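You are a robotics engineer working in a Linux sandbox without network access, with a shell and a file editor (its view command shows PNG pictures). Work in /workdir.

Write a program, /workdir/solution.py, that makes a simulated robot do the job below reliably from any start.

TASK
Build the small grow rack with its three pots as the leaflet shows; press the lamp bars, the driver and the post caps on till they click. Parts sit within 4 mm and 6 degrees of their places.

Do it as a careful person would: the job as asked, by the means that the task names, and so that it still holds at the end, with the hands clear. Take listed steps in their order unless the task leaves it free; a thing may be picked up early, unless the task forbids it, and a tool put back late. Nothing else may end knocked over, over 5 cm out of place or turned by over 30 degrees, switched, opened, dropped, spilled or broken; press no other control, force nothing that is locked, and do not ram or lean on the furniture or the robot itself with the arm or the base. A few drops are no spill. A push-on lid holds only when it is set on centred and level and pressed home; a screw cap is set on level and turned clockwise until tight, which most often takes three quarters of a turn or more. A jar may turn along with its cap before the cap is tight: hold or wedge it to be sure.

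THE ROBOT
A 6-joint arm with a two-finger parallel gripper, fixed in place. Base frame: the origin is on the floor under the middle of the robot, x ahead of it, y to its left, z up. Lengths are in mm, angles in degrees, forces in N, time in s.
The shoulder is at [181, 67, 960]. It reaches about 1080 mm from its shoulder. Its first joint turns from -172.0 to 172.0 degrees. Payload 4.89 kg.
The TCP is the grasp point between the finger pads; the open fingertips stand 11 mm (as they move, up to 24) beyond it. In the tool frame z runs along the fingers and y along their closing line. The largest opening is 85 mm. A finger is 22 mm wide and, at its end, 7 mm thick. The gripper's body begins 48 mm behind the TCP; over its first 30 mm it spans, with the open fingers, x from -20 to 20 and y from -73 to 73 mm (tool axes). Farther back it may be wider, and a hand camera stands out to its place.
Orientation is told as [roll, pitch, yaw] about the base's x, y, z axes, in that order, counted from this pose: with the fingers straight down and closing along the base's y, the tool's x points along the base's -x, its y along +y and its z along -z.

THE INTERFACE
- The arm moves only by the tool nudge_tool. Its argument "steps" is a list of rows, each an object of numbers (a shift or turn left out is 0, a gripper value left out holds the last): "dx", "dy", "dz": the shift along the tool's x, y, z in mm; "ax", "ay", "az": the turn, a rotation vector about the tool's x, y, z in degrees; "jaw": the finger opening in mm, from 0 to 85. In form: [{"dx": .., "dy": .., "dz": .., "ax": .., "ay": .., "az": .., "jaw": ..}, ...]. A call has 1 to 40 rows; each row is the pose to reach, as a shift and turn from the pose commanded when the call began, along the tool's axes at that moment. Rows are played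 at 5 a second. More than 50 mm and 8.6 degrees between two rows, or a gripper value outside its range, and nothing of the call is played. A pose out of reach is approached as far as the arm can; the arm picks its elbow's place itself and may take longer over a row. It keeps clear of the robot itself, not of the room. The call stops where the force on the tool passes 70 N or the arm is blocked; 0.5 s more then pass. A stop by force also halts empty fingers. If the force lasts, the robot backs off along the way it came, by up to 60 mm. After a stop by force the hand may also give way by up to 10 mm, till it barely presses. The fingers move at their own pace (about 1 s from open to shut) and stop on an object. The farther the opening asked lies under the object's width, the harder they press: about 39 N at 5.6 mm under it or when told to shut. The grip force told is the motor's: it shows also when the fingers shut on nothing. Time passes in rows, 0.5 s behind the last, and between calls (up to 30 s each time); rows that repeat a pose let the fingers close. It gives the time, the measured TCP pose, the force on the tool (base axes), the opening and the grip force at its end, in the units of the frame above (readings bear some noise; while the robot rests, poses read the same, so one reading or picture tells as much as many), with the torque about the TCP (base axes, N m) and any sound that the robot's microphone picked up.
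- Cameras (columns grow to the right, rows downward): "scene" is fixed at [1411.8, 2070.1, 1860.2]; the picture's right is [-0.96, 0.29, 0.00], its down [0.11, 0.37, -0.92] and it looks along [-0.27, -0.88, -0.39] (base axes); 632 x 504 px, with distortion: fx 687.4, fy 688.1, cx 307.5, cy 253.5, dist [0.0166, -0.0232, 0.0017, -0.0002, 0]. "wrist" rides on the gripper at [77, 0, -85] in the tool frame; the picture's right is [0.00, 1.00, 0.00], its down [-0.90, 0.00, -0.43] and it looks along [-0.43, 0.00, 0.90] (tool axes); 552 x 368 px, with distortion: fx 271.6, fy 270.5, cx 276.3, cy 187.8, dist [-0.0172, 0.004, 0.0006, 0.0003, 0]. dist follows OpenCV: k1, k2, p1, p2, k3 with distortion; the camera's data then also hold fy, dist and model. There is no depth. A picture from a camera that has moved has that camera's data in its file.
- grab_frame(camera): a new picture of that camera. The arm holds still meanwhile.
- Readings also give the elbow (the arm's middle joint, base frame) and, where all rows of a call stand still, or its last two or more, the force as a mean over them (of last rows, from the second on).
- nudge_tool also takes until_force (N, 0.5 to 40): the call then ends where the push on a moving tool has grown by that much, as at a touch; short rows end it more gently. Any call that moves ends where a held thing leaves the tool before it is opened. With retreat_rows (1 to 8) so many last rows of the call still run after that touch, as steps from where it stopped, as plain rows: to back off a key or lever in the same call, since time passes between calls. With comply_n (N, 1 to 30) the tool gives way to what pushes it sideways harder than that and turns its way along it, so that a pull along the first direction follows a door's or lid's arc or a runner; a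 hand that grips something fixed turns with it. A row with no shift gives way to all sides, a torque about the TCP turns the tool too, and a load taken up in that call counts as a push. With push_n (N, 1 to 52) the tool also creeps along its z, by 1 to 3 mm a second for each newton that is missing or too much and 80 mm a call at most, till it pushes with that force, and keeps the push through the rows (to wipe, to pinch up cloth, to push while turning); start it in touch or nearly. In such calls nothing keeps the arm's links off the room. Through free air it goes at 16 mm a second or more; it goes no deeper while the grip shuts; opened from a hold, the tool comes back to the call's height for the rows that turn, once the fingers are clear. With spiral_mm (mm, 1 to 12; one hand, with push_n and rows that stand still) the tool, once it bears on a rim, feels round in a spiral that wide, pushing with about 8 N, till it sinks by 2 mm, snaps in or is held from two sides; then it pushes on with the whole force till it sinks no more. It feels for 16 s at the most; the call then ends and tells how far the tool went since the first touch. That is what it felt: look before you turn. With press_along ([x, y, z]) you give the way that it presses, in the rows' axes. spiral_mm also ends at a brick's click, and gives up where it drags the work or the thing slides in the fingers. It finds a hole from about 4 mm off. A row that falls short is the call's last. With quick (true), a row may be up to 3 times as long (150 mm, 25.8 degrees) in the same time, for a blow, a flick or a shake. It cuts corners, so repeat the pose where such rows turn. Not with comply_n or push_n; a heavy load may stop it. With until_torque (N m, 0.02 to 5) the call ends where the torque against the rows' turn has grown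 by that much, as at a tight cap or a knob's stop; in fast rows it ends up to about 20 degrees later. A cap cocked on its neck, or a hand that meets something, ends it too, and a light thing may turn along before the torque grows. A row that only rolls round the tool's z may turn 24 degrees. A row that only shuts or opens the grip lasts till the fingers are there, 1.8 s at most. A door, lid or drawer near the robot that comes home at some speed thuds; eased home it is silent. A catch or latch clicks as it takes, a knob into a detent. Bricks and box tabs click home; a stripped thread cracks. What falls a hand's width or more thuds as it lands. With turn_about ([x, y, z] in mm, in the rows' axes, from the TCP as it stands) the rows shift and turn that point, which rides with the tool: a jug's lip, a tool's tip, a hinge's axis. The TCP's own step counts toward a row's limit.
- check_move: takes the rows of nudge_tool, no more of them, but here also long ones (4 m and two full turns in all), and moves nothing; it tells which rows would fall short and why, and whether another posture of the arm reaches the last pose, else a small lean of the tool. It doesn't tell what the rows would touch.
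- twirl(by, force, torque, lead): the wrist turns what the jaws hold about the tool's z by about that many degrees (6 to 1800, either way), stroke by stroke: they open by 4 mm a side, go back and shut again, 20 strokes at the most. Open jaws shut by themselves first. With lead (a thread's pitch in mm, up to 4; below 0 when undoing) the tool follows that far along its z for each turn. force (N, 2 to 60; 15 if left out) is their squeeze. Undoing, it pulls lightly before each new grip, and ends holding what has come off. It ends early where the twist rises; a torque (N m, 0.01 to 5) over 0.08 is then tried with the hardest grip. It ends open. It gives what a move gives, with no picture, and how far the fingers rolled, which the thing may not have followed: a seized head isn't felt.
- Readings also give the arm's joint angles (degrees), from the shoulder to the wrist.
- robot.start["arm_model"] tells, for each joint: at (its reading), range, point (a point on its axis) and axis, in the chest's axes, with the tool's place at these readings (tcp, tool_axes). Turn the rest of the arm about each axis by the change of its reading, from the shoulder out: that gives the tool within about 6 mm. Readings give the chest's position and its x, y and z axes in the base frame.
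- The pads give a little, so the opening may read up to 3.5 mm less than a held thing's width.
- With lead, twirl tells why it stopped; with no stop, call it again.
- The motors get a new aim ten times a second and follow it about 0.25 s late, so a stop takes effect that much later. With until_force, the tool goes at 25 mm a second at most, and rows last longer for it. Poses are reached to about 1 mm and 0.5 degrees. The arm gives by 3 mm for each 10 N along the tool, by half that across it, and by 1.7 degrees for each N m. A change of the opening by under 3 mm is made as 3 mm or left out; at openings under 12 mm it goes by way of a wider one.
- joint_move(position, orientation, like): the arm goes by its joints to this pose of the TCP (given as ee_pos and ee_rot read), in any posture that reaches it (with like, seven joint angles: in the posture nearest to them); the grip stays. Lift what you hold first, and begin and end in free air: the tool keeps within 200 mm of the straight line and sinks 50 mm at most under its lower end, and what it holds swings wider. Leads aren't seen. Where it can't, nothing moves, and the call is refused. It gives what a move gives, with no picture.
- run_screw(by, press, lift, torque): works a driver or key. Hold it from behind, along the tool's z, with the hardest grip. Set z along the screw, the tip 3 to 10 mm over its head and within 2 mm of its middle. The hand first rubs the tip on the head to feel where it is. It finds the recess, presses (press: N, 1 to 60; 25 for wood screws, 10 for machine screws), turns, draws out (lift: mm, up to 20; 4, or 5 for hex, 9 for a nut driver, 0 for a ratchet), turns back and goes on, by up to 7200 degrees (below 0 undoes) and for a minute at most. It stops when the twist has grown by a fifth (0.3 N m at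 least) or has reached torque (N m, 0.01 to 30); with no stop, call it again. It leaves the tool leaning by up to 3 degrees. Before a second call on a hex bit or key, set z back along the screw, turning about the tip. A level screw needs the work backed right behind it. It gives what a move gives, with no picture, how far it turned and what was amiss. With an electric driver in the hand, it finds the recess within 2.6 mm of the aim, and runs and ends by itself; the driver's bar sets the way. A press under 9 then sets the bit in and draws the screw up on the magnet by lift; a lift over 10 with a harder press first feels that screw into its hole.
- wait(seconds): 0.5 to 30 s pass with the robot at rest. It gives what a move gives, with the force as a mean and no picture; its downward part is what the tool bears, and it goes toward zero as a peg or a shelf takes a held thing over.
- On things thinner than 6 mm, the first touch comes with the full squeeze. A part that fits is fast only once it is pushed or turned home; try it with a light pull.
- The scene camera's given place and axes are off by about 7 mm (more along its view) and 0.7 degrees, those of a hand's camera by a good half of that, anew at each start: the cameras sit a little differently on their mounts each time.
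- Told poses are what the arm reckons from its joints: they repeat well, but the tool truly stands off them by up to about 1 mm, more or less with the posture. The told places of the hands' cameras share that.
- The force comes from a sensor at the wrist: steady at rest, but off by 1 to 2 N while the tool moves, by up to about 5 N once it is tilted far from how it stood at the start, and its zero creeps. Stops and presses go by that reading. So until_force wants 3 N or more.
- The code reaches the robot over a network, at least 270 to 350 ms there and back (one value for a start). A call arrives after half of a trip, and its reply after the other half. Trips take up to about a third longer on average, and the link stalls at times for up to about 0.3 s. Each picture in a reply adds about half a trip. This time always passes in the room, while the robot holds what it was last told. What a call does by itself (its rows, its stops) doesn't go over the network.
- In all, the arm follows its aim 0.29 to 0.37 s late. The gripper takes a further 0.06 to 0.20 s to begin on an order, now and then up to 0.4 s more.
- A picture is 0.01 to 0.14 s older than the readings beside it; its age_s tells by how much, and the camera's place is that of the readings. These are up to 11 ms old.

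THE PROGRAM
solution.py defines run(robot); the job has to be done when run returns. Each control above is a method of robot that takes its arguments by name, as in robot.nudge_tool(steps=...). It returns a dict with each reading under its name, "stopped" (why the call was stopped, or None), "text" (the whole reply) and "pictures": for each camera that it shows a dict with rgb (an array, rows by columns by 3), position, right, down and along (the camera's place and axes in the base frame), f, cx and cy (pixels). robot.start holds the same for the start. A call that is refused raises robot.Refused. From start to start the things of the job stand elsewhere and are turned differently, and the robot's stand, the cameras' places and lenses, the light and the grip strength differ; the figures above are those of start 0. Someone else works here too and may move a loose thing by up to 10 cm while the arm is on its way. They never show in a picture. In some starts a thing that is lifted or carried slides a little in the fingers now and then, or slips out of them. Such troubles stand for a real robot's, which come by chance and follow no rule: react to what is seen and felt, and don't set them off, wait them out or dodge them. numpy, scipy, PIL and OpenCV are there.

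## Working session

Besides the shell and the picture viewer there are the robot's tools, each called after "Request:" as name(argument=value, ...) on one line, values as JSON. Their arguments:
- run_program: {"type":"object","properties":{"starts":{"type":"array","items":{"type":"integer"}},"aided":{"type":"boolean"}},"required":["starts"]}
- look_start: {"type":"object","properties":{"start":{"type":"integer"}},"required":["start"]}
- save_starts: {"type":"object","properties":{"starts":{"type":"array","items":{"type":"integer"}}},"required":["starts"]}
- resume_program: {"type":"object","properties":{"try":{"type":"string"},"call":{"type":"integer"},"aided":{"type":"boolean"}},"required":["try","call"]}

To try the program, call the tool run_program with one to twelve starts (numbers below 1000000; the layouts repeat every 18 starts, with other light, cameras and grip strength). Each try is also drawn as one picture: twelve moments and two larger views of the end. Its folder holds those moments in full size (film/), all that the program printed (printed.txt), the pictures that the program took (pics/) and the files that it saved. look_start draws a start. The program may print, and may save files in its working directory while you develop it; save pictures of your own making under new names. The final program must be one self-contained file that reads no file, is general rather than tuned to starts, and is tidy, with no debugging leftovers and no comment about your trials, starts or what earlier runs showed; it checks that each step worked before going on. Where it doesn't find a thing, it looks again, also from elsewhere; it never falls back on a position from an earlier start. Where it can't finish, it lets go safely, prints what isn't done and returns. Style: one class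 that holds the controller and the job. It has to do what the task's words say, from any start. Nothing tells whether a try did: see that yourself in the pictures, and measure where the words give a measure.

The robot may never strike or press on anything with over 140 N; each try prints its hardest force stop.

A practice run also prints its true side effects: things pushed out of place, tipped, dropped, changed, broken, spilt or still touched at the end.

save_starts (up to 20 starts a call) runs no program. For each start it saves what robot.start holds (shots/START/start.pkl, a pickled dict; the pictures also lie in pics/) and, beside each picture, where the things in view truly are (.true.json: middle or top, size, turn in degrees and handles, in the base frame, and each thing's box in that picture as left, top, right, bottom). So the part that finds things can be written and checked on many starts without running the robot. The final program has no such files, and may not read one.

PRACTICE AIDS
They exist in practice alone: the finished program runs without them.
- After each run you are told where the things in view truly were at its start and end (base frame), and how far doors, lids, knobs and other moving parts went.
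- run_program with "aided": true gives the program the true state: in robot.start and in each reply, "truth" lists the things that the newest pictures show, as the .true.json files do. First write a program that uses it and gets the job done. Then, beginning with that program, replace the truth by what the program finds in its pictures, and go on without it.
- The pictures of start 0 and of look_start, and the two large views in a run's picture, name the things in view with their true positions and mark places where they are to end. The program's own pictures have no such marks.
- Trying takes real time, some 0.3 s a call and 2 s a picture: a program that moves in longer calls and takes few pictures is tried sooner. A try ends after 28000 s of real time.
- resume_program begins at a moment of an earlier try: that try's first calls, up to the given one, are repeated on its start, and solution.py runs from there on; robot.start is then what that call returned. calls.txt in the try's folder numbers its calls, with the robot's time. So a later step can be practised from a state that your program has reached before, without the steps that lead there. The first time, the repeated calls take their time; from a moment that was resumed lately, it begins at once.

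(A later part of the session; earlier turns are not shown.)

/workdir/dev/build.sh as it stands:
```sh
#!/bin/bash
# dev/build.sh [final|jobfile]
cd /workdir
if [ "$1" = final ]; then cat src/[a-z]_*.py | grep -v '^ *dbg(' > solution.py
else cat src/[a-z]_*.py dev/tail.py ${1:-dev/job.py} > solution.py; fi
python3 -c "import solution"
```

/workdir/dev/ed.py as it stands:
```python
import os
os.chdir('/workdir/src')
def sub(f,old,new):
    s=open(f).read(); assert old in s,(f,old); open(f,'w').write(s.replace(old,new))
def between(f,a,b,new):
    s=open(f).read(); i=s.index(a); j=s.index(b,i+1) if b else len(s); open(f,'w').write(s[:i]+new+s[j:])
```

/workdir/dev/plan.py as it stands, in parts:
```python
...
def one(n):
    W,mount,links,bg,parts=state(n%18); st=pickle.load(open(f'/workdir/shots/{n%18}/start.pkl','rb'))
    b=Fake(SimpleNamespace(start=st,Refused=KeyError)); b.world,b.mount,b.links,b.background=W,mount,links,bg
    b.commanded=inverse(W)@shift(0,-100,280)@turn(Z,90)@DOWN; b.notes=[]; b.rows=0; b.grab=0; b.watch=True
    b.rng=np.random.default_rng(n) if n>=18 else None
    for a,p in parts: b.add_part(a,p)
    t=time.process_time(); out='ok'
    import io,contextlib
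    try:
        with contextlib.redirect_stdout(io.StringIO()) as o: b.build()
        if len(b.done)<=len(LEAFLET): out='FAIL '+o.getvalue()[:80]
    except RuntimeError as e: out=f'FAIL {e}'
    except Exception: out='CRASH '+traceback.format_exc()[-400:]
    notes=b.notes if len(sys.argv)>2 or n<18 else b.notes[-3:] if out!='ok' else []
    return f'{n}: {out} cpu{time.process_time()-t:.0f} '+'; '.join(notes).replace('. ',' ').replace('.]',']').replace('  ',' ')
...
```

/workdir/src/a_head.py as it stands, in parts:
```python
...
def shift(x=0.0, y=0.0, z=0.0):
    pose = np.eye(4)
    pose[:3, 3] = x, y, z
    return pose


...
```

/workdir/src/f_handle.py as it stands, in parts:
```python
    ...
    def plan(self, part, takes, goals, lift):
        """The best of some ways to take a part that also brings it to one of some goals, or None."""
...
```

```bash
cd /workdir; cat src/f_handle.py src/g_job.py
```

```text
    # ---------------------------------------------------------------- measuring a part

    def look_round(self, shape, pose, azimuths=(35, 145), slant=30):
        point = apply(pose, shape.middle + 50 * Z * self.stands(shape, pose))
        return self.look((point, 140 + 0.45 * shape.size, azimuth, slant) for azimuth in azimuths)

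    def inspect(self, part):
        """Finds a loose part anew in close pictures."""
        shape, middle = part.shape, apply(part.pose, part.shape.middle)
        views = self.look_round(shape, part.pose)
        if not self.stands(shape, part.pose):
            views += self.look_at(middle, 140 + 0.3 * shape.size, 110, 0)
        self.forget(part)
        (pose, met), *_ = self.candidates(views, shape, 8, [part.pose], middle)
        if met < shape.sure:
            self.phantoms.append((shape, middle))
            raise self.Failed(f"the {part.name} isn't where it was seen")
        self.parts.append(part)
        part.pose = pose if self.stands(shape, pose) else self.orient(views, shape, pose)
        if angle(part.pose[:3, 2], Z) > 60:
            side = heading(part.pose[:3, 1] if abs(part.pose[2, 1]) < 0.5 else part.pose[:3, 2])
            views += self.look_round(shape, part.pose, side + np.arange(0, 360, 90 if shape.area else 180), 45)
            part.pose = self.orient(views, shape, part.pose)
        dbg('INSPECT', part.name, part.pose)

    def refine(self, views, shape, pose):
        """Fits a loose part's pose closely; one that stands on level ground is taken to stand level."""
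        pose, met = self.fit(views, shape, pose, (3, 3, 3, 5, 5, 4), (6, 4, 3, 3))
        level = self.set_down(shape, shift(*pose[:3, 3]) @ turn(Z, heading(pose[:3, 0])))
        if angle(pose[:3, 2], Z) < 8 and abs(level[2, 3] - pose[2, 3]) < 5:
            level, level_met = self.fit(views, shape, level, (2, 2, 0.3, 0.05, 0.05, 2), (4, 3, 3))
            if level_met > met - 0.06:
                return level, level_met
        return pose, met

    def orient(self, views, shape, pose):
        """Of the like-looking ways that a part may lie, the one that its outline, height and patterns agree with."""
        def likelihood(option):
            return option[1] - self.afloat(shape, option[0]) + 0.15 * self.pattern_match(views, shape, option[0])

        options = [self.refine(views, shape, pose)]
        options += [self.refine(views, shape, self.rolled(shape, options[0][0], roll)) for roll in shape.rolls]
        dbg('ORIENT', *[x for pose, met in options for x in (pose, met, self.pattern_match(views, shape, pose), likelihood((pose, met)))])
        return max((option for option in options if option[0][2, 2] > -0.7 or shape.area), key=likelihood)[0]

    def pattern_match(self, views, shape, pose):
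        """How well the faces that should be plain or patterned are so, from -1 to 1."""
        total, weights = 0.0, 0.5
        for view in views:
            for side in shape.faces:
                points = apply(pose, side.points)
                facing = np.cos(np.radians(angle(pose[:3, :3] @ side.normal, view.pose[:3, 3] - points.mean((0, 1)))))
                pixels = self.project(view, points)
                seen = (self.sample(view.free, pixels).min(0) > 0.9) & (self.sample(view.raw.min(2), pixels).mean(0) < 240)
                if facing > 0.35 and seen.mean() > 0.4:
                    values = self.sample(view.hsv[..., 2], pixels)[:, seen]
                    contrast = np.percentile(np.ptp(values, axis=0) / (values.max(0) + 1), 65)
                    total += facing * side.sign * (2 * ramp(contrast, 0.05, 0.25) - 1)
                    weights += facing
        return total / weights

    def review_grip(self, bumped=False):
        """Measures how the held part sits in the fingers, where it may have slid, or swung if it was bumped."""
        part, shape = self.held, self.held.shape
        self.check_hold()
        view = self.snap()
        down, pads = -view.tool[2, :3] * [1, 0, 1], shift(z=tip_length(part.width) - 6)
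        slips = [shift(*down * slide) for slide in shape.slides]
        slips += [pads @ turn(Y, swing) @ inverse(pads) for swing in shape.swings if bumped]
        axes, options = view.tool @ turn(Y, heading(part.taken[[2, 0], 2] + (1e-3, 0))), []
        for slip in [np.eye(4), *slips]:
            spread = np.array(part.plan.grip.play or shape.play) * (2 if options else 1)
            pose, met = self.fit([view], shape, view.tool @ slip @ part.taken, spread, (5, 3, 3), axes, True)
            options.append((met - (0.12 if options else 0), inverse(view.tool) @ pose))
        part.grip = max(options, key=lambda option: option[0])[1]
        dbg('GRIP', part.name, part.grip[:3, 3] - part.taken[:3, 3], rotation_vector(part.grip @ inverse(part.taken)), np.array([o[0] for o in options]))

    def check_hold(self):
        if self.reading["width"] < self.held.width - max(1.5, 0.2 * self.held.width):
            raise self.Failed(f"the {self.held.name} has slipped out")

    # ---------------------------------------------------------------- choosing a grip

    def strain(self, pose, grip, obstacles, lift, bearable=np.inf):
        """The cost of taking or leaving something with the tool at a pose, and the opening to do it with."""
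        best = np.inf, None
        awkward = angle(pose[:3, 2], -Z) / 15 + abs(heading(pose[:3, 0]) % 360 - 270) / 200
        if pose[2, 2] > -0.5 or awkward > bearable or any(
                self.posture(end) is None for end in (pose, pose @ shift(z=-grip.hover), shift(z=lift) @ pose)):
            return best
        shut = np.vstack([carry(pose, hand_balls(grip.width)), self.posture(pose)])
        if any(self.clearance(shut + [0, 0, z, 0], obstacles) < 0.5 for z in np.linspace(0, lift, 4)):
            return best
        for gap in (8, 5, 3):
            opening = min(grip.width + 2 * gap, 85)
            way_in = [carry(pose @ shift(z=-back), hand_balls(opening)) for back in np.linspace(0, grip.hover, 3)]
            if awkward + (8 - gap) / 4 < min(best[0], bearable):
                gaps = np.r_[self.gaps(shut, obstacles), self.gaps(np.vstack(way_in), obstacles)]
                if gaps.min() > 0.5:
                    tightness = (8 - gap) / 4 + 2 * ramp(gaps.min(), 3, 0) + np.sum(ramp(gaps, 8, 0) ** 2) / 10
                    best = min(best, (awkward + tightness, opening))
        return best

    def best_turn(self, shape, poses, grip, obstacles, lift):
        """Of some poses of a part and their like-looking turns, the best for a grip: cost, opening and pose."""
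        best = np.inf, None, None
        options = [pose @ like for pose in poses for like in shape.turns if abs((pose @ like @ grip.pose)[2, 1]) < 0.8]
        for pose in sorted(options, key=lambda pose: (pose @ grip.pose)[1, 0]):
            cost, opening = self.strain(pose @ grip.pose, grip, obstacles, lift, best[0])
            if cost < best[0]:
                best = cost, opening, pose
        return best

    @staticmethod
    def lift(shape):
        """How far a part goes straight up before it is carried off."""
        return 20 if shape.height < 100 else 40

    def takes(self, shape, pose, grips, obstacles):
        """The ways to take a part at a pose, the best first."""
        ways = []
        for grip in grips:
            cost, opening, start = self.best_turn(shape, [pose], grip, obstacles, self.lift(shape))
            if cost < np.inf:
                ways.append(SimpleNamespace(cost=cost + grip.cost, grip=grip, start=start, opening=opening))
        return sorted(ways, key=lambda way: way.cost)

    def plan(self, part, takes, goals, lift):
        """The best of some ways to take a part that also brings it to one of some goals, or None."""
        obstacles, best = self.obstacles([part]), None
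        for take in takes:
            if best is None or take.cost < best.total:
                cost, release, end = self.best_turn(part.shape, goals, take.grip, obstacles, lift)
                if take.cost + cost < (best.total if best else np.inf):
                    best = SimpleNamespace(**vars(take), total=take.cost + cost, end=end, release=release)
        return best

    def handy(self, part, pose):
        """Whether a part at a pose will be easy to take or to right, even beside the finished rack."""
        shape, tilt = part.shape, angle(pose[:3, 2], Z)
        grips = shape.grips + [grip for grip in shape.spare_grips if grip.slant < tilt - 20 or part.name == "bar"]
        takes = self.takes(shape, pose, grips, self.obstacles([part, *self.loose("post")], FINISHED_RACK))
        return bool(takes) and takes[0].cost < (4 if tilt < 45 else 10)

    def plan_relay(self, part):
        """The best way to bring a part to a free spot on the mat, as nearly upright as can be, or None."""
        shape, tilt = part.shape, angle(part.pose[:3, 2], Z)
        takes = self.takes(shape, part.pose, shape.grips + shape.spare_grips, self.obstacles([part]))
        obstacles = self.obstacles([part], FINISHED_RACK)
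        spots = [np.array([x, y, 0.0]) for x in range(MAT[0] + 37, MAT[1], 30) for y in range(MAT[2] + 33, 60, 30)]
        spots.sort(key=lambda spot: np.linalg.norm(spot - part.pose[:3, 3]))
        rests = [turn(X, rest) for rest in shape.rests if rest == 0 or abs(rest) < tilt - 30]
        rests += [shift(*-part.pose[:3, 3]) @ part.pose] * (tilt > 45)
        for rest in rests if takes else ():
            lean = angle(rest[:3, 2], Z)
            falls = 10 < lean < 60
            plans, tried = [], 0
            for spot in spots:
                goals = (self.set_down(shape, shift(*spot) @ turn(Z, yaw) @ rest @ shift(*-shape.middle))
                         for yaw in range(0, 360 if lean else 360 // len(shape.turns), 30))
                goals = [shift(z=3 * falls) @ goal for goal in goals if self.has_room(shape, goal, obstacles)]
                if goals and lean > 60:
                    goals = [goal for goal in goals if self.handy(part, goal)]
                if goals:
                    tried += 1
                    plan = self.plan(part, takes, goals, 30)
                    if plan and (lean or self.handy(part, plan.end)):
                        plans.append(plan)
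                if tried > 30 or len(plans) > 3:
                    break
            if plans:
                return min(plans, key=lambda plan: plan.total)
        return None

    def has_room(self, shape, pose, obstacles):
        """Whether a part would lie wholly on the mat at a pose, with free space all round it."""
        points = apply(pose, shape.hull[::3])
        if (self.ground(points + [[[-8, -8, 0]], [[8, 8, 0]]]) != 0).any():
            return False
        points[:, 2] = 22
        return self.clearance(np.c_[points, np.full(len(points), 20)], obstacles) > 0

    # ---------------------------------------------------------------- taking and leaving

    def pick(self, part, plan):
        """Takes a part and lifts it."""
        dbg('PLAN', plan.total, plan.grip.pose, plan.start, plan.end, plan.opening, plan.release)
        target = plan.start @ plan.grip.pose
        self.set_jaw(plan.opening)
        self.travel(target @ shift(z=-plan.grip.hover))
        if not self.stands(part.shape, part.pose):
            pose, met = self.fit([self.snap()], part.shape, plan.start, (2, 2, 0.3, 0.1, 0.1, 1), (8, 4, 3))
            dbg('HOVER', part.name, plan.start, pose, met)
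            if met < 0.4 * part.shape.sure:
                raise self.Failed(f"the {part.name} has been moved")
        if self.feel(target[:3, 3] - self.aim[:3, 3], 6, 4):
            raise self.Failed(f"the fingers met something on their way to the {part.name}")
        self.set_jaw(0)
        if abs(self.reading["width"] - plan.grip.width) > min(4, 0.6 * plan.grip.width):
            raise self.Failed(f"the fingers missed the {part.name}")
        nominal = inverse(plan.grip.pose)
        offset = apply(inverse(self.tool), target[:3, 3]) * [1, 0, 1]
        part.grip = part.taken = shift(*offset) @ nominal
        self.held, part.width, part.plan = part, self.reading["width"], plan
        self.move(shift(z=self.lift(part.shape)) @ self.aim, step=8)
        self.review_grip()

    def height_over(self, goal):
        return apply(self.tool @ self.held.grip, self.held.shape.middle)[2] - apply(goal, self.held.shape.middle)[2]

    def insert(self, goal, entry, clicks=False):
        """Lowers the held part into its place; entry is the height over it at which it may meet a rim."""
        part = self.held
        self.travel(shift(z=entry + 25) @ goal @ inverse(part.grip))
        self.clicked = False
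        for k, (x, y) in enumerate(PROBES):
            self.review_grip(bumped=k > 0)
            self.move(shift(x, y, entry + 6) @ goal @ inverse(part.grip), step=10)
            self.feel(-(entry + 12) * Z, 6, 1.5)
            dbg('DOWN', part.name, inverse(goal) @ self.tool @ part.grip)
            if clicks and self.height_over(goal) < entry - 1.5:
                self.press(self.height_over(goal) + 2)
                dbg('PRESS', part.name, inverse(goal) @ self.tool @ part.grip, self.clicked)
            elif 3 < self.height_over(goal) < entry - 4:
                self.feel(-(self.height_over(goal) + 6) * Z, 14, 1.5)
                dbg('DOWN2', part.name, inverse(goal) @ self.tool @ part.grip)
            self.check_hold()
            if self.height_over(goal) < 3 or clicks and self.clicked:
                return
            self.move(shift(z=entry + 8 - self.height_over(goal)) @ self.aim, step=8)
        raise self.Failed(f"the {part.name} won't go into its place")

    def press(self, way):
        """Presses down over a way, harder and harder, until a click is heard."""
        bottom = self.tool[2, 3] - way
        for force in (14, 24, 38):
            if not self.clicked:
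                self.feel((bottom - 0.35 * force - self.aim[2, 3]) * Z, force, 1)
                dbg('STAGE', force, self.tool[2, 3] - bottom, self.clicked)

    def press_home(self, part):
        """Presses a part that lies in its place with the shut fingers until it clicks."""
        reach = part.shape.core[-1, 0]
        tips = grips(0, part.shape.height + 2)
        for x in (0, reach * 0.8, -reach * 0.8) if reach > 30 else (0, 0):
            takes = self.takes(part.shape, part.pose @ shift(x), tips, self.obstacles([part]))
            if takes and not self.clicked:
                above = shift(z=10) @ takes[0].start @ takes[0].grip.pose
                self.set_jaw(0)
                self.travel(above)
                self.press(18)
                dbg('FINGER', part.name, self.tool, self.clicked)
                self.move(shift(z=30) @ above, step=15)
        if not self.clicked:
            raise self.Failed(f"the {part.name} hasn't clicked")

    def put_down(self, goal):
        """Lowers the held part onto the mat, or to just over it where it is to fall over by itself."""
        part = self.held
        self.travel(shift(z=30) @ goal @ inverse(part.grip))
        self.review_grip()
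        self.move(shift(z=12) @ goal @ inverse(part.grip), step=10)
        self.feel(-(12 if 2 < goal[2, 3] - self.set_down(part.shape, goal)[2, 3] < 4 else 18) * Z, 4, 1.5)
        dbg('PUT', part.name, goal, self.tool @ part.grip)

    def let_go(self, opening):
        part, self.held = self.held, None
        part.pose = self.tool @ part.grip
        self.set_jaw(opening)
        self.move(self.aim @ shift(z=-part.plan.grip.hover), step=8)

    # ---------------------------------------------------------------- the job

    def relay(self, part):
        """Moves a part to where it is better to take, righting it as far as one grip can. Tells whether it could."""
        plan = self.plan_relay(part)
        if plan:
            self.pick(part, plan)
            self.put_down(plan.end)
            self.let_go(plan.release)
        return bool(plan)

    def tidy(self):
        """Moves the small parts that the growing rack would shut in."""
        for part in self.loose("cap") + self.loose("driver") + self.loose("collar"):
            if part.pose[1, 3] > -110 and abs(part.pose[0, 3]) < 220 and not self.handy(part, part.pose):
                try:
                    self.inspect(part)
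                    if not self.handy(part, part.pose):
                        self.relay(part)
                except self.Failed as trouble:
                    self.recover(trouble)

    def free_hand(self):
        """Puts back what the hand still holds, or else sets it down where it is, and draws the fingers away."""
        part = self.held
        if part:
            try:
                self.check_hold()
                if part.name == "post" and part.plan.start[2, 2] > 0.9:
                    self.insert(part.plan.start, 25)
                else:
                    self.put_down(part.plan.start)
            except self.Failed:
                if self.reading["width"] > part.width / 2:
                    self.feel(-max(self.aim[2, 3], 1) * Z, 4, 3)
        self.held = None
        self.set_jaw(part.plan.opening if part else max(self.jaw, self.reading["width"] + 6))
        away = self.aim @ shift(z=-40)
        if self.clearance(carry(self.aim, hand_balls(85)), self.obstacles()) < 25 and self.posture(away) is not None:
            self.move(away, step=15)

    def recover(self, trouble):
        """Frees the hand after a mishap and finds everything anew."""
        print(f"Looking again: {trouble}.")
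        dbg('TROUBLE', trouble)
        self.free_hand()
        self.survey()

    def fetch(self, step, goal):
        """Takes a part for a step, after righting it or bringing it within reach if need be. Gives the plan."""
        if not self.loose(step.name):
            raise self.Failed(f"no {step.name} is to be seen")
        part = min(self.loose(step.name), key=lambda part: np.linalg.norm(part.pose[:2, 3] - goal[:2, 3]))
        for _ in range(5):
            self.inspect(part)
            takes = self.takes(part.shape, part.pose, part.shape.grips, self.obstacles([part]))
            plan = self.plan(part, takes, [goal], step.entry + 25)
            if plan:
                self.pick(part, plan)
                return plan
            if not self.relay(part):
                break
        raise self.Failed(f"the {step.name} can't be taken")

    def confirm(self, part, goal):
        """Checks in new pictures that a part sits in its place, and follows the base shelf if it has been nudged."""
        shape = part.shape
        views = self.look_round(shape, goal)
        base, met = self.fit(views, self.base.shape, self.base.pose, (1, 1, 0.01, 0.01, 0.01, 0.5))
        dbg('BASE', base, met)
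        if met > 0.6:
            self.base.pose = base
        spread = (0.6, 0.6, 1, 0.4, 0.4, 0.01) if part.name == "post" else (1.5, 1.5, 0.7, 0.1, 0.1, 2)
        seated, met = self.fit(views, shape, goal, spread)
        other, other_met = self.fit(views, shape, part.pose, (4, 4, 4, 6, 6, 4), (10, 6, 4, 3, 3))
        dbg('CHECK', part.name, goal, seated, met, other, other_met)
        part.pose = other if other_met > met + 0.2 else seated
        if (max(met, other_met) < 0.6 * shape.sure or angle(part.pose[:3, 2], Z) > 5
                or np.linalg.norm(apply(part.pose, shape.middle) - apply(goal, shape.middle)) > 3.5):
            raise self.Failed(f"the {part.name} doesn't sit in its place")

    def build_in(self, step):
        """Does a step of the leaflet and gives the part that it took."""
        carrier = self.done[step.carrier].pose
        goal = (carrier if carrier[0, 0] > 0 else carrier @ turn(Z, 180)) @ step.place
        dbg('=====', step.name, goal)
        plan = self.fetch(step, goal)
        part = self.held
        self.insert(plan.end, step.entry, step.clicks)
        self.let_go(plan.release)
        if step.clicks and self.clicked:
            part.pose = plan.end
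        else:
            self.confirm(part, plan.end)
            if step.clicks:
                self.press_home(part)
        part.built_in = True
        return part

    def persist(self, action, *args):
        """Does something, and again after each mishap, a few times at most."""
        trouble = None
        for _ in range(ATTEMPTS):
            try:
                if trouble:
                    self.recover(trouble)
                return action(*args)
            except self.Failed as mishap:
                trouble = mishap
        raise trouble

    def build(self):
        try:
            self.calibrate()
            self.survey()
            dbg('parts', *[x for part in self.parts for x in (part.name, part.pose)])
            for label, step in LEAFLET.items():
                if label in ("post 1", "frame"):
                    self.tidy()
                self.done[label] = self.persist(self.build_in, step)
            print("The rack is built.")
        except self.Failed as trouble:
            print(f"Stopped: {trouble}. Not done: {', '.join(label for label in LEAFLET if label not in self.done)}.")
            self.free_hand()
        self.look_at(100 * Z, 330, 90, 40)
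```

```bash
cd /workdir; cat src/d_setup.py src/e_find.py; cat dev/tail.py dev/job.py
```

```text
    # ---------------------------------------------------------------- finding the rack, calibrating the camera

    def view_pose(self, target, distance, azimuth, slant):
        """The tool's pose from which the camera looks at a point, heading azimuth and slant off straight down."""
        own_slant = angle(self.mount[:3, 2], Z)
        pose = turn(Z, azimuth) @ turn(Y, own_slant - slant) @ DOWN
        return shift(*(target - apply(pose @ self.mount, distance * Z))) @ pose

    def look_at(self, target, distance, azimuth, slant):
        """A picture of a point, as nearly as asked as the arm and the room allow, in a list; empty if none can be had."""
        obstacles, balls = self.obstacles(), np.vstack([hand_balls(self.reading["width"]), hand_balls(85)])
        options = [(abs(a) * (slant + 4) / 1000 + abs(s) / 10 + abs(d) / 40, distance + d, azimuth + a, slant + s)
                   for a in range(-180, 180, 15) for s in (0, -10, 10, 20, 30) for d in (0, 30, 60, 100, 150, -70)]
        poses = (self.view_pose(np.array(target, float), *option) for _, *option in sorted(options) if option[0] > 140)
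        poses = (pose for pose in poses if self.posture(pose) is not None and self.room(pose, balls, obstacles) >= 20
                 and self.in_sight(target, (pose @ self.mount)[:3, 3]))
        for pose in islice(poses, 8):
            route = self.find_route(pose)
            if route is not None:
                self.move(*route)
                self.set_jaw(85)
                return [self.snap()]
        return []

    def look(self, looks):
        """Pictures for some looks, each of point, distance, heading and slant."""
        views = [view for look in looks for view in self.look_at(*look)]
        if not views:
            raise self.Failed("no place to look from")
        return views

    def in_sight(self, target, eye):
        """Whether nothing stands between the camera and the surroundings of a point."""
        points = target + box(-6, 6, -6, 6, 0, 0)[::2] + 20 * (eye - target) / np.linalg.norm(eye - target)
        near = [part for part in self.parts if np.linalg.norm(apply(part.pose, part.shape.middle) - target) < 25]
        return not self.hidden(points, eye, self.obstacles(near, [])).any()

    def balance_colours(self, views):
        """Scales the colours so that the mat has its usual one."""
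        pixels = np.concatenate([view.raw[view.free > 0] for view in views])
        hue, saturation, value = cv2.cvtColor(np.maximum(pixels[None], 0), cv2.COLOR_RGB2HSV)[0].T
        on_mat = (abs(hue - 215) < 17) & (abs(saturation - 0.4) < 0.2) & (value > 75)
        if on_mat.sum() > 2000:
            self.gain = MAT_COLOUR / np.median(pixels[on_mat], 0)
        for view in views:
            self.develop(view)

    def from_above(self, view, image, area, z, cell):
        """An image of a view laid onto the level plane at z, rows along y, and where that is valid."""
        x, y = np.meshgrid(np.arange(area[0], area[1], cell), np.arange(area[2], area[3], cell))
        pixels = self.project(view, np.dstack([x, y, np.full_like(x, z, float)]))
        return self.sample(image, pixels), self.sample(view.free, pixels) > 0.9

    def spot_base(self, views):
        """The rough pose of the base shelf: a white oblong of its size with the mat round it."""
        area, cell = (-1100, 1100, -1100, 1100), 4
        white, mat = (np.max([np.multiply(*self.from_above(view, self.colour(view, name), area,
                                                           USUAL_MAT_HEIGHT + 24, cell)) for view in views], 0)
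                      for name in ("white", "mat"))
        white = cv2.morphologyEx((white > 0.5).astype(np.uint8), cv2.MORPH_OPEN,
                                 cv2.getStructuringElement(cv2.MORPH_ELLIPSE, (13, 13)))
        for contour in cv2.findContours(white, cv2.RETR_EXTERNAL, cv2.CHAIN_APPROX_SIMPLE)[0]:
            middle, sides, yaw = cv2.minAreaRect(contour)
            round_it = cv2.circle(np.zeros_like(white), tuple(map(int, middle)), 190 // cell, 1, 10)
            if (abs(np.sort(sides) * cell / [118, 245] - 1).max() < 0.25 and mat[round_it > 0].mean() > 0.3
                    and cv2.contourArea(contour) > 0.75 * np.prod(sides)):
                pose = (shift(*(np.array(middle) * cell + area[::2]), USUAL_MAT_HEIGHT)
                        @ turn(Z, yaw + 90 * (sides[1] > sides[0])))
                return pose if pose[:2, 1] @ pose[:2, 3] > 0 else pose @ turn(Z, 180)
        return None

    def find_base(self):
        """Looks about in front of the robot until the base shelf is seen."""
        views, first = [], heading(self.tool[:3, 3])
        for slant, offsets in ((47, (-10, 10, 30)), (55, (50, 20, -10, -40)), (38, (-60, -30, 0, 30, 60, 90))):
            for offset in offsets:
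                self.move(turn(Z, first + offset) @ shift(480, 0, USUAL_MAT_HEIGHT + 295)
                          @ turn(Y, angle(self.mount[:3, 2], Z) - slant) @ DOWN)
                views.append(self.snap())
            self.balance_colours(views)
            pose = self.spot_base(views)
            if pose is not None:
                pose, met = self.fit(views, SHAPES["base"], pose, (15, 15, 15, 0.01, 0.01, 4), (14, 10, 6, 4, 3))
                if met > 0.3:
                    return pose
        raise self.Failed("the base shelf is nowhere to be seen")

    def fit_mount(self, views, height_spread):
        """Fits the camera's mount and the base shelf's pose together; the rack's frame follows the latter."""
        def model(numbers, view):
            return shift(*numbers[:3]) @ turn(Z, numbers[3]), view.pose @ shift(*numbers[4:7]) @ turn(numbers[7:])

        numbers, met = self.adjust(views, SHAPES["base"], model, (10, 10, height_spread, 3, 5, 5, 5, 0.6, 0.6, 0.6),
                                   (12, 8, 5, 3, 3, 2))
        self.world = inverse(shift(*numbers[:3]) @ turn(Z, numbers[3])) @ self.world
        self.mount_error = self.mount_error @ shift(*numbers[4:7]) @ turn(numbers[7:])
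        for view in views:
            self.develop(view)
        return met

    def calibrate(self):
        """Sets up the rack's frame and the camera from views all round the base shelf and a touch on it."""
        self.world = inverse(self.find_base())
        views = self.look((24 * Z, *side) for side in (
            (260, 90, 25), (250, 180, 22), (200, 120, 10), (200, 60, 40), (250, 0, 22), (190, 90, 25)))
        self.fit_mount(views, 10)
        self.set_jaw(0)
        above = self.view_pose(np.zeros(3), 100, 90, angle(self.mount[:3, 2], Z))
        above[:3, 3] = 0, 0, 24 + tip_length(0) + 12
        self.travel(above)
        if not self.feel(-22 * Z, 4, 0.6):
            raise self.Failed("the base shelf isn't where it was seen")
        error = self.tool[2, 3] - tip_length(0) - 24
        self.move(shift(z=60) @ self.aim)
        self.world = shift(z=-error) @ self.world
        self.finger_margin = 7
        for view in views:
            self.develop(view)
        if self.fit_mount(views, 0.2) < 0.5:
            raise self.Failed("the camera can't be calibrated on the base shelf")

    # ---------------------------------------------------------------- finding the parts

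    def mosaic(self, views, images, z, cell):
        """Images laid onto the bench's plan at height z, each spot taken from the cameras most nearly over it."""
        x, y = np.meshgrid(np.arange(*PLAN[:2], cell), np.arange(*PLAN[2:], cell))
        total, weights = 0.0, 1e-12
        for view, image in zip(views, images):
            laid, valid = self.from_above(view, image, PLAN, z, cell)
            weight = valid / (1 + ((x - view.pose[0, 3]) ** 2 + (y - view.pose[1, 3]) ** 2) / 100 ** 2) ** 4
            total, weights = total + np.atleast_3d(laid) * weight[..., None], weights + weight[..., None]
        return (total / weights).astype(np.float32)

    def spot_long(self, views, shape, cell=2.0):
        """Rough poses of a long part, from how its plan matches the edges that are seen from above."""
        z, by_colour = shape.plan[0, 2], shape.plan_colour
        plan = self.mosaic(views, [self.colour(v, by_colour) if by_colour else v.rgb for v in views], z - 2, cell)
        slopes = np.atleast_3d(cv2.Sobel(plan, -1, 1, 0) + 1j * cv2.Sobel(plan, -1, 0, 1)) / 8
        field = slopes[..., 0] if by_colour else (slopes ** 2).sum(2)
        field = gaussian_filter(field / (abs(field) + (0.15 if by_colour else 60)), 1.0)
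        spectrum = fft2(field.astype(np.complex64), (384, 768))
        best, yaws = np.zeros(field.shape), np.zeros(field.shape)
        for yaw in np.arange(0, 180, 1.5):
            points, along = apply(turn(Z, yaw), shape.plan[:, :3]), apply(turn(Z, yaw), shape.plan[:, 3:6])
            template = np.zeros(spectrum.shape, np.complex64)
            columns, rows = np.round(points[:, :2] / cell).astype(int).T
            np.add.at(template, (rows, columns), (1j * along[:, 0] - along[:, 1]) ** (1 if by_colour else 2))
            score = ifft2(spectrum * fft2(template).conj()).real[:len(field), :field.shape[1]] / len(points)
            best, yaws = np.maximum(best, score), np.where(score > best, yaw, yaws)
        rows, columns = np.nonzero((best == maximum_filter(best, 7)) & (best > 0.12))
        poses = []
        for k in np.argsort(-best[rows, columns])[:40]:
            place = shift(PLAN[0] + cell * columns[k], PLAN[2] + cell * rows[k]) @ turn(Z, yaws[rows[k], columns[k]])
            poses += [self.set_down(shape, place @ attitude @ shift(*-shape.middle)) for attitude in shape.attitudes]
        return poses

    def spot_small(self, views, shape):
        """Rough poses of a small part, from the patches of its colour."""
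        found = []
        for view in views:
            fit = self.colour(view, shape.colour) * view.free
            mask = cv2.morphologyEx((fit > 0.5).astype(np.uint8), cv2.MORPH_CLOSE, np.ones((5, 5), np.uint8))
            _, _, stats, middles = cv2.connectedComponentsWithStats(mask)
            for pixels, middle in zip(stats[1:, cv2.CC_STAT_AREA], middles[1:]):
                place = self.drop(view, middle, shape.height / 2)
                area = pixels * (np.linalg.norm(place - view.pose[:3, 3]) / view.lens[0, 0]) ** 2
                if shape.area[0] < area < shape.area[1] and self.on_bench(place):
                    found += [max((self.slide(view, shape, self.set_down(shape, shift(*place) @ attitude @ shift(*-shape.middle)))
                                   for attitude in group), key=lambda item: item[0]) for group in shape.attitudes]
        return [pose for score, pose in sorted(found, key=lambda item: -item[0]) if score > 0.15]

    def slide(self, view, shape, pose):
        """Shifts a pose level to where its silhouette matches the shape's colour best. Gives the match too."""
        middle = apply(pose, shape.middle)
        mask = self.paint(view, pose, shape.solids).astype(np.float32)
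        left, top, width, height = cv2.boundingRect(mask.astype(np.uint8))
        if width == 0:
            return 0.0, pose
        pad, reach = 8, max(width, height) // 2
        mask = np.pad(mask[top:top + height, left:left + width], pad)
        kernel = mask - cv2.GaussianBlur(mask, (0, 0), 2.5)
        image = np.pad(self.colour(view, shape.colour), pad + reach)
        scores = cv2.matchTemplate(image[top:top + len(mask) + 2 * reach, left:left + mask.shape[1] + 2 * reach],
                                   kernel, cv2.TM_CCORR) / np.sum(kernel * mask)
        _, score, _, at = cv2.minMaxLoc(scores)
        return score, shift(*(self.drop(view, self.project(view, middle) + at - reach, middle[2]) - middle)) @ pose

    @staticmethod
    def on_bench(place):
        return BENCH[0] < place[0] < BENCH[1] and BENCH[2] - 5 < place[1] < BENCH[3]

    @staticmethod
    def ground(points):
        """The height of the bench, the mat or the bars' rests under some points."""
        x, y = points[..., 0], points[..., 1]
        on_mat = (MAT[0] < x) & (x < MAT[1]) & (MAT[2] < y) & (y < MAT[3])
        return np.where(on_mat, np.where((abs(abs(x) - 58) < 6) & (abs(y + 159) < 42), 7.0, 0.0), BENCH_LEVEL)

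    def set_down(self, shape, pose):
        """A pose moved up or down until the part just bears on what is under it."""
        points = apply(pose, shape.hull)
        return shift(z=np.max(self.ground(points) - points[:, 2])) @ pose

    def seeing(self, views, points, most=3):
        """The views that show most of some points, the nearest first."""
        views = [view for view in views if self.sample(view.free, self.project(view, [points])).mean() > 0.5]
        return sorted(views, key=lambda view: np.linalg.norm(view.pose[:3, 3] - points.mean(0)))[:most]

    def vacant(self, shape, pose, without=()):
        """Whether a part could lie there: on the bench, and not inside anything else."""
        core = np.pad(apply(pose, shape.core), ((0, 0), (0, 1)))
        return self.on_bench(apply(pose, shape.middle)) and self.clearance(core, self.obstacles(without, [])) > 2

    def candidates(self, views, shape, most, hints, near=None):
        """Poses in which the views show a kind of part and how well they fit, the best first.

        hints are poses in which such a part has been before. If near is given, only poses near that point count.
        """
        rough = (self.spot_small if shape.area else self.spot_long)(views, shape)
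        fits = []
        for k, pose in enumerate(hints + [pose for pose in rough if self.vacant(shape, pose)]):
            middle = apply(pose, shape.middle)
            known = any(np.linalg.norm(apply(other, shape.hull) - apply(pose, shape.hull), axis=1).max() < 2
                        for other, _ in fits)
            if len(fits) < most + len(hints) and not known and (near is None or np.linalg.norm(middle - near) < 25):
                freedom = ((0.01,) * 6, (3,)) if self.stands(shape, pose) else ((6, 6, 3, 2, 2, 6), (7, 4, 3, 3))
                fitted, met = self.fit(self.seeing(views, apply(pose, shape.core)), shape, pose, *freedom)
                met -= self.afloat(shape, fitted) * (pose[2, 3] < 15 or k >= len(hints))
                fits.append((fitted, met + 0.15 * self.stands(shape, pose)))
        dbg('candidates', *[x for f in sorted(fits, key=lambda item: -item[1])[:most // 6 + 2] for x in f])
        return sorted(fits, key=lambda item: -item[1])

    @staticmethod
    def rolled(shape, pose, degrees):
        return pose @ shift(*shape.middle) @ turn(X, degrees) @ shift(*-shape.middle)

    def afloat(self, shape, pose):
        """How much it speaks against a pose that the part wouldn't bear on the ground in it."""
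        return 0.2 * ramp(abs(self.set_down(shape, pose)[2, 3] - pose[2, 3]), 1, 4.5)

    def detect(self, views, name, hints, strictness=1.0):
        """Adds the parts of a kind that the views show and that aren't known yet."""
        shape, built = SHAPES[name], [part for part in self.parts if part.built_in and part.name != name]
        for pose, met in self.candidates(views, shape, 12 * self.lacking(name), hints) if self.lacking(name) else ():
            letdowns = sum(other is shape and np.linalg.norm(apply(pose, shape.middle) - place) < 20
                           for other, place in self.phantoms)
            if (self.lacking(name) and met > shape.sure * (strictness + 0.25 * letdowns)
                    and self.vacant(shape, pose, built if pose[2, 3] > 15 else ())):
                self.add_part(name, pose)

    def add_part(self, name, pose, built_in=False):
        self.parts.append(SimpleNamespace(name=name, shape=SHAPES[name], pose=pose, grip=None, built_in=built_in))
        return self.parts[-1]

    def loose(self, name=None):
        return [part for part in self.parts if not part.built_in and name in (None, part.name)]

    def lacking(self, name):
        return PARTS[name] - sum(part.name == name for part in self.parts)

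    def forget(self, *parts):
        self.parts = [part for part in self.parts if not any(part is other for other in parts)]

    def survey(self):
        """Looks over the whole bench, and again from other sides while a part is missing."""
        self.uncharted = UNCHARTED
        views = self.look([((x, -90, 0), 360, 90, 18) for x in (420, 210, 0, -210, -420)] + [HOLDER_LOOK])
        self.background = self.map_background(views)
        before = self.loose()
        self.forget(*before)
        for looks, strictness in zip(((), *FURTHER_LOOKS), (1.2, 1.1, 1.0)):
            if any(self.lacking(name) for name in PARTS):
                views += [view for x, y, azimuth in looks for view in self.look_at((x, y, 0), 320, azimuth, 25)]
                for name in PARTS:
                    hints = [shift(x, y) for x, y in HOLDER] * (name == "post")
                    self.detect(views, name, hints + [part.pose for part in before if part.name == name], strictness)
        self.uncharted = []

    def map_background(self, views):
        """Blocks for the leaflet and the cloth, from where broad white begins behind the mat."""
        cell = 4
        white = self.mosaic(views, [self.colour(view, "white") for view in views], BENCH_LEVEL, cell)[..., 0] > 0.6
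        white[:(MAT[3] + 8 - PLAN[2]) // cell] = False
        white = cv2.morphologyEx(white.astype(np.uint8), cv2.MORPH_CLOSE, np.ones((3, 3), np.uint8))
        white = cv2.morphologyEx(white, cv2.MORPH_OPEN, np.ones((5, 9), np.uint8))
        blocks = [block(*BENCH[:2], 250, 440, 0, 330)]
        for column in range(0, white.shape[1], 10):
            rows = np.nonzero(white[:, column:column + 10].any(1))[0]
            if len(rows):
                x, y = PLAN[0] + column * cell, PLAN[2] + rows[0] * cell
                blocks += [block(x, x + 10 * cell, y + back, 440, BENCH_LEVEL, top)
                           for back, top in ((0, 35), (18, 110), (58, 330))]
        return blocks



# ================= development only
import pickle as _pk, traceback as _tb, time as _time
_LOG = []; _FITS = []
def _f(T): return f"[{T[0,3]:.1f} {T[1,3]:.1f} {T[2,3]:.1f}|{' '.join('%.1f' % a for a in Rotation.from_matrix(T[:3,:3]).as_euler('xyz', degrees=True))}]"
def dbg(*a): _LOG.append(' '.join(_f(x) if isinstance(x, np.ndarray) and x.shape == (4, 4) else str(np.round(x, 2)) if isinstance(x, (np.ndarray, float, np.floating)) else str(x) for x in a))
class _Rec:
    def __init__(s, robot): s.r = robot; s.start = robot.start; s.Refused = robot.Refused; s.n = 0; s.b = None; s.views = {}
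    def __getattr__(s, name):
        def call(**k):
            r = getattr(s.r, name)(**k); s.n += 1
            if name == 'grab_frame': dbg(f'  #{s.n} pic')
            elif 'ee_pos' in r:
                s.b.reading = r
                extra = [l.replace("the commanded pose now lies on the row's line, as far along as the tool got", '').replace('the force on the tool changed by as much as was asked', 'FORCE') for l in r['text'].splitlines() if not l.startswith(('t:', 'ee_', 'wrist_f', 'torque', 'width', 'gripper_f', 'joint', 'elbow', 'chest', 'mean', 'joints allow'))]
                dbg(f'  #{s.n} t{r["t"]} n{len(k.get("steps", ()))}', {a: b for a, b in k.items() if a not in ('steps', 'press_along')} or '', s.b.tool @ DOWN, 'w', r['width'], 'g', r['gripper_force'], 'F', s.b.force.round(1), *extra)
            return r
        return call
def run(robot):
    rec = _Rec(robot); b = rec.b = RackBuilder(rec); t0 = _time.process_time()
    snap, fit = b.snap, b.fit
    def snap2():
        v = snap(); v.n = rec.n; rec.views[v.n] = (v.opening, b.world.copy(), b.mount_error.copy(), b.gain.copy(), [(p.name, p.pose.copy(), p.built_in) for p in b.parts], b.held and (b.held.name, b.held.grip.copy())); return v
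    def fit2(views, shape, pose, *a, **k):
        r = fit(views, shape, pose, *a, **k)
        _FITS.append((rec.n, [v.n for v in views], [n for n in SHAPES if SHAPES[n] is shape][0], pose.copy(), r[0].copy(), r[1], a, k)); return r
    b.snap, b.fit = snap2, fit2
    try:
        job(b, rec)
    except Exception:
        dbg(_tb.format_exc()); print(_tb.format_exc()[-300:])
    finally:
        dbg('cpu', _time.process_time() - t0); dbg('WORLD', repr(b.world.tolist()))
        open('log.txt', 'w').write('\n'.join(_LOG))
        _pk.dump(dict(views=rec.views, fits=_FITS, mount=b.mount, links=b.links, world=b.world, background=b.background), open('rec.pkl', 'wb'))
def job(b, rec):
    b.build()
```

```bash
cd /workdir; export OMP_NUM_THREADS=1 OPENBLAS_NUM_THREADS=1; python3 - <<'E'
exec(open('dev/ed.py').read())
sub('f_handle.py',"""        rests += [shift(*-part.pose[:3, 3]) @ part.pose] * (tilt > 45)
""","""        if tilt > 45:
            rests.append(shift(*-part.pose[:3, 3]) @ part.pose)
""")
sub('../dev/plan.py',"traceback.format_exc()[-400:]","traceback.format_exc()[-200:]")
E
dev/build.sh; time python3 dev/plan.py "range(18)"
```

```text
0: FAIL the cap can't be taken cpu17 frame:c9/24/24; cap views2
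1: ok cpu17 survey5
2: ok cpu17 relay bar [ -34 -249]->[-250 -195] t40
5: ok cpu18 relay bar [ 86 -248]->[ 256 -103] t40
6: ok cpu18 relay bar [ -69 -239]->[-285 -100] t40
7: ok cpu20 cap:c12/44/45; relay cap [ 23 -231]->[ 20 -190] t0
8: ok cpu23 relay cap [157 109]->[260 20] t0
9: ok cpu18 frame:c7/24/24
10: ok cpu20 cap:c12/46/45; relay cap [-135 -225]->[-190 -190] t0
11: ok cpu21 cap:c8/24/24; relay cap [-179  1]->[-160 -160] t0; frame:c9/24/24; bar:c6/8/8
14: ok cpu41 cap:c12/35/55; relay cap [-50 145]->[ 147 -126] t90; cap:c12/45/45; relay cap [ 147 -126]->[ 170 -130] t0; cap:c11/36/36; relay cap [ 223 -225]->[ 230 -182] t89; cap:c16/37/55; relay cap [ 230 -182]->[ 230 -190] t0
15: ok cpu21 cap:c11/54/35; relay cap [-124 -235]->[-160 -190] t0
6 plain ok
real	3m2.993s
user	5m44.281s
sys	0m1.563s
```

```bash
cd /workdir; export OMP_NUM_THREADS=1 OPENBLAS_NUM_THREADS=1; cat tmp/t.py; python3 tmp/t.py 0 2>&1 | tail -30
```

```text
import sys; N=int(sys.argv[1]); sys.argv=['x','[]']
src0=open('dev/plan.py').read().split("if __name__")[0].replace("except RuntimeError as e: out=f'FAIL {e}'","except RuntimeError as e: out=f'FAIL {e}'; globals()['b']=b; globals()['ex']=e")
exec(src0)
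import cProfile,pstats
pr=cProfile.Profile(); print(pr.runcall(one,N))
if 0: pstats.Stats(pr).sort_stats('cumtime').print_stats(22)
print(list(b.done)[-1], b.held and b.held.name, fmt(b.aim@DOWN))
tb=ex.__cause__.__traceback__
while tb.tb_next: tb=tb.tb_next; F=tb.tb_frame; print(F.f_code.co_name,end=' ')
L=F.f_locals
if 'takes' in L:
    part=L['part']; print(fmt(part.pose,L['goal'],len(L['takes'])))
    ob=b.obstacles([part])
    for g in part.shape.grips[:3]:
        for nm,P in (('from',part.pose),('to',L['goal'])):
            for like in part.shape.turns[:4]:
                T=P@like@g.pose; balls=carry(T,hand_balls(g.width)); gp=b.gaps(balls,ob); k=gp.argmin()
                print(nm,fmt(T@DOWN,b.posture(T) is not None,gp[k],hand_balls(g.width)[k],b.strain(T,g,ob,31)))
else:
    goal=L['goal']; balls=hand_balls(b.reading['width'])
    if b.held: balls=np.vstack([balls,carry(b.held.grip,b.held.shape.skin)])
    ob=b.obstacles(); print(fmt(goal@DOWN,b.room(b.aim,balls,ob),b.room(goal,balls,ob)))
    gp=b.gaps(carry(goal,balls),ob); k=gp.argmin(); print(fmt(gp[k],balls[k],carry(goal,balls)[k]))
    for p in b.rise(b.aim,balls,ob)[:9]: print(fmt(p@DOWN,b.room(p,balls,ob)))
    for p in b.rise(goal,balls,ob)[:3]: print(fmt(p@DOWN,b.room(p,balls,ob)))
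0: FAIL the cap can't be taken cpu20 frame:c9/24/24; cap views2
cap 2 None [-139.9 98.3 201.8|0.0 25.4 -115.0]
build_in build_in fetch [-134.2 126.7 1.3|89.7 -0.0 99.4] [-135.0 62.0 170.0|0.0 0.0 0.0] 0
from [-107.6 131.1 1.4|89.7 -0.0 99.4] False -35.75 [   0.    0. -150.   46.] (inf, None)
from [-107.6 131.1 1.4|89.7 -15.0 99.5] False -41.62 [ 80. -12. -98.  22.] (inf, None)
from [-107.6 131.1 1.4|89.6 -30.0 99.6] False -41.69 [ 80.  12. -98.  22.] (inf, None)
from [-107.6 131.1 1.4|89.5 -45.0 99.7] False -39.31 [  0. -46. -72.  20.] (inf, None)
to [-135.0 62.0 197.0|0.0 -0.0 0.0] False 3.8 [ 0.    9.8  23.96  0.  ] (inf, None)
to [-135.0 62.0 197.0|0.0 0.0 15.0] False 3.8 [ 0.    9.8  23.96  0.  ] (inf, None)
to [-135.0 62.0 197.0|0.0 -0.0 30.0] False 3.77 [-11.   -17.3   23.96   0.  ] (inf, None)
to [-135.0 62.0 197.0|0.0 0.0 45.0] False 2.69 [-11.   -17.3   23.96   0.  ] (inf, None)
from [-105.7 128.0 1.4|89.7 -0.1 91.4] False -35.76 [   0.    0. -150.   46.] (inf, None)
from [-105.7 128.2 0.6|91.8 -14.9 91.2] False -43.41 [   0.    0. -195.   46.] (inf, None)
from [-105.8 128.5 -0.2|94.2 -29.8 90.3] False -50.75 [   0.    0. -195.   46.] (inf, None)
from [-105.9 129.0 -0.9|97.5 -44.5 88.4] False -57.06 [   0.    0. -195.   46.] (inf, None)
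to [-138.3 62.0 198.3|0.0 -8.0 0.0] False 3.8 [ 0.    9.8  23.96  0.  ] (inf, None)
to [-138.2 61.1 198.3|0.0 -8.0 15.0] False 3.8 [ 0.    9.8  23.96  0.  ] (inf, None)
to [-137.9 60.3 198.3|0.0 -8.0 30.0] False 3.8 [ 0.    9.8  23.96  0.  ] (inf, None)
to [-137.4 59.6 198.3|0.0 -8.0 45.0] False 3.8 [ 0.    9.8  23.96  0.  ] (inf, None)
from [-106.8 134.6 1.4|89.7 0.0 107.4] False -35.73 [   0.    0. -150.   46.] (inf, None)
from [-106.8 134.5 2.3|87.5 -14.8 107.7] False -39.71 [ 80. -12. -98.  22.] (inf, None)
from [-106.8 134.2 3.1|85.0 -29.7 108.8] False -38.69 [  0. -46. -72.  20.] (inf, None)
from [-106.7 133.7 3.8|81.6 -44.4 110.9] False -38.46 [ 80.  12. -98.  22.] (inf, None)
to [-131.7 62.0 198.3|0.0 8.0 0.0] False 3.8 [ 0.    9.8  23.96  0.  ] (inf, None)
to [-131.8 62.9 198.3|0.0 8.0 15.0] False 3.8 [ 0.   -9.8  23.96  0.  ] (inf, None)
to [-132.1 63.7 198.3|0.0 8.0 30.0] False 3.8 [ 0.    9.8  23.96  0.  ] (inf, None)
to [-132.6 64.4 198.3|-0.0 8.0 45.0] False 2.72 [-11.   -17.3   23.96   0.  ] (inf, None)
```

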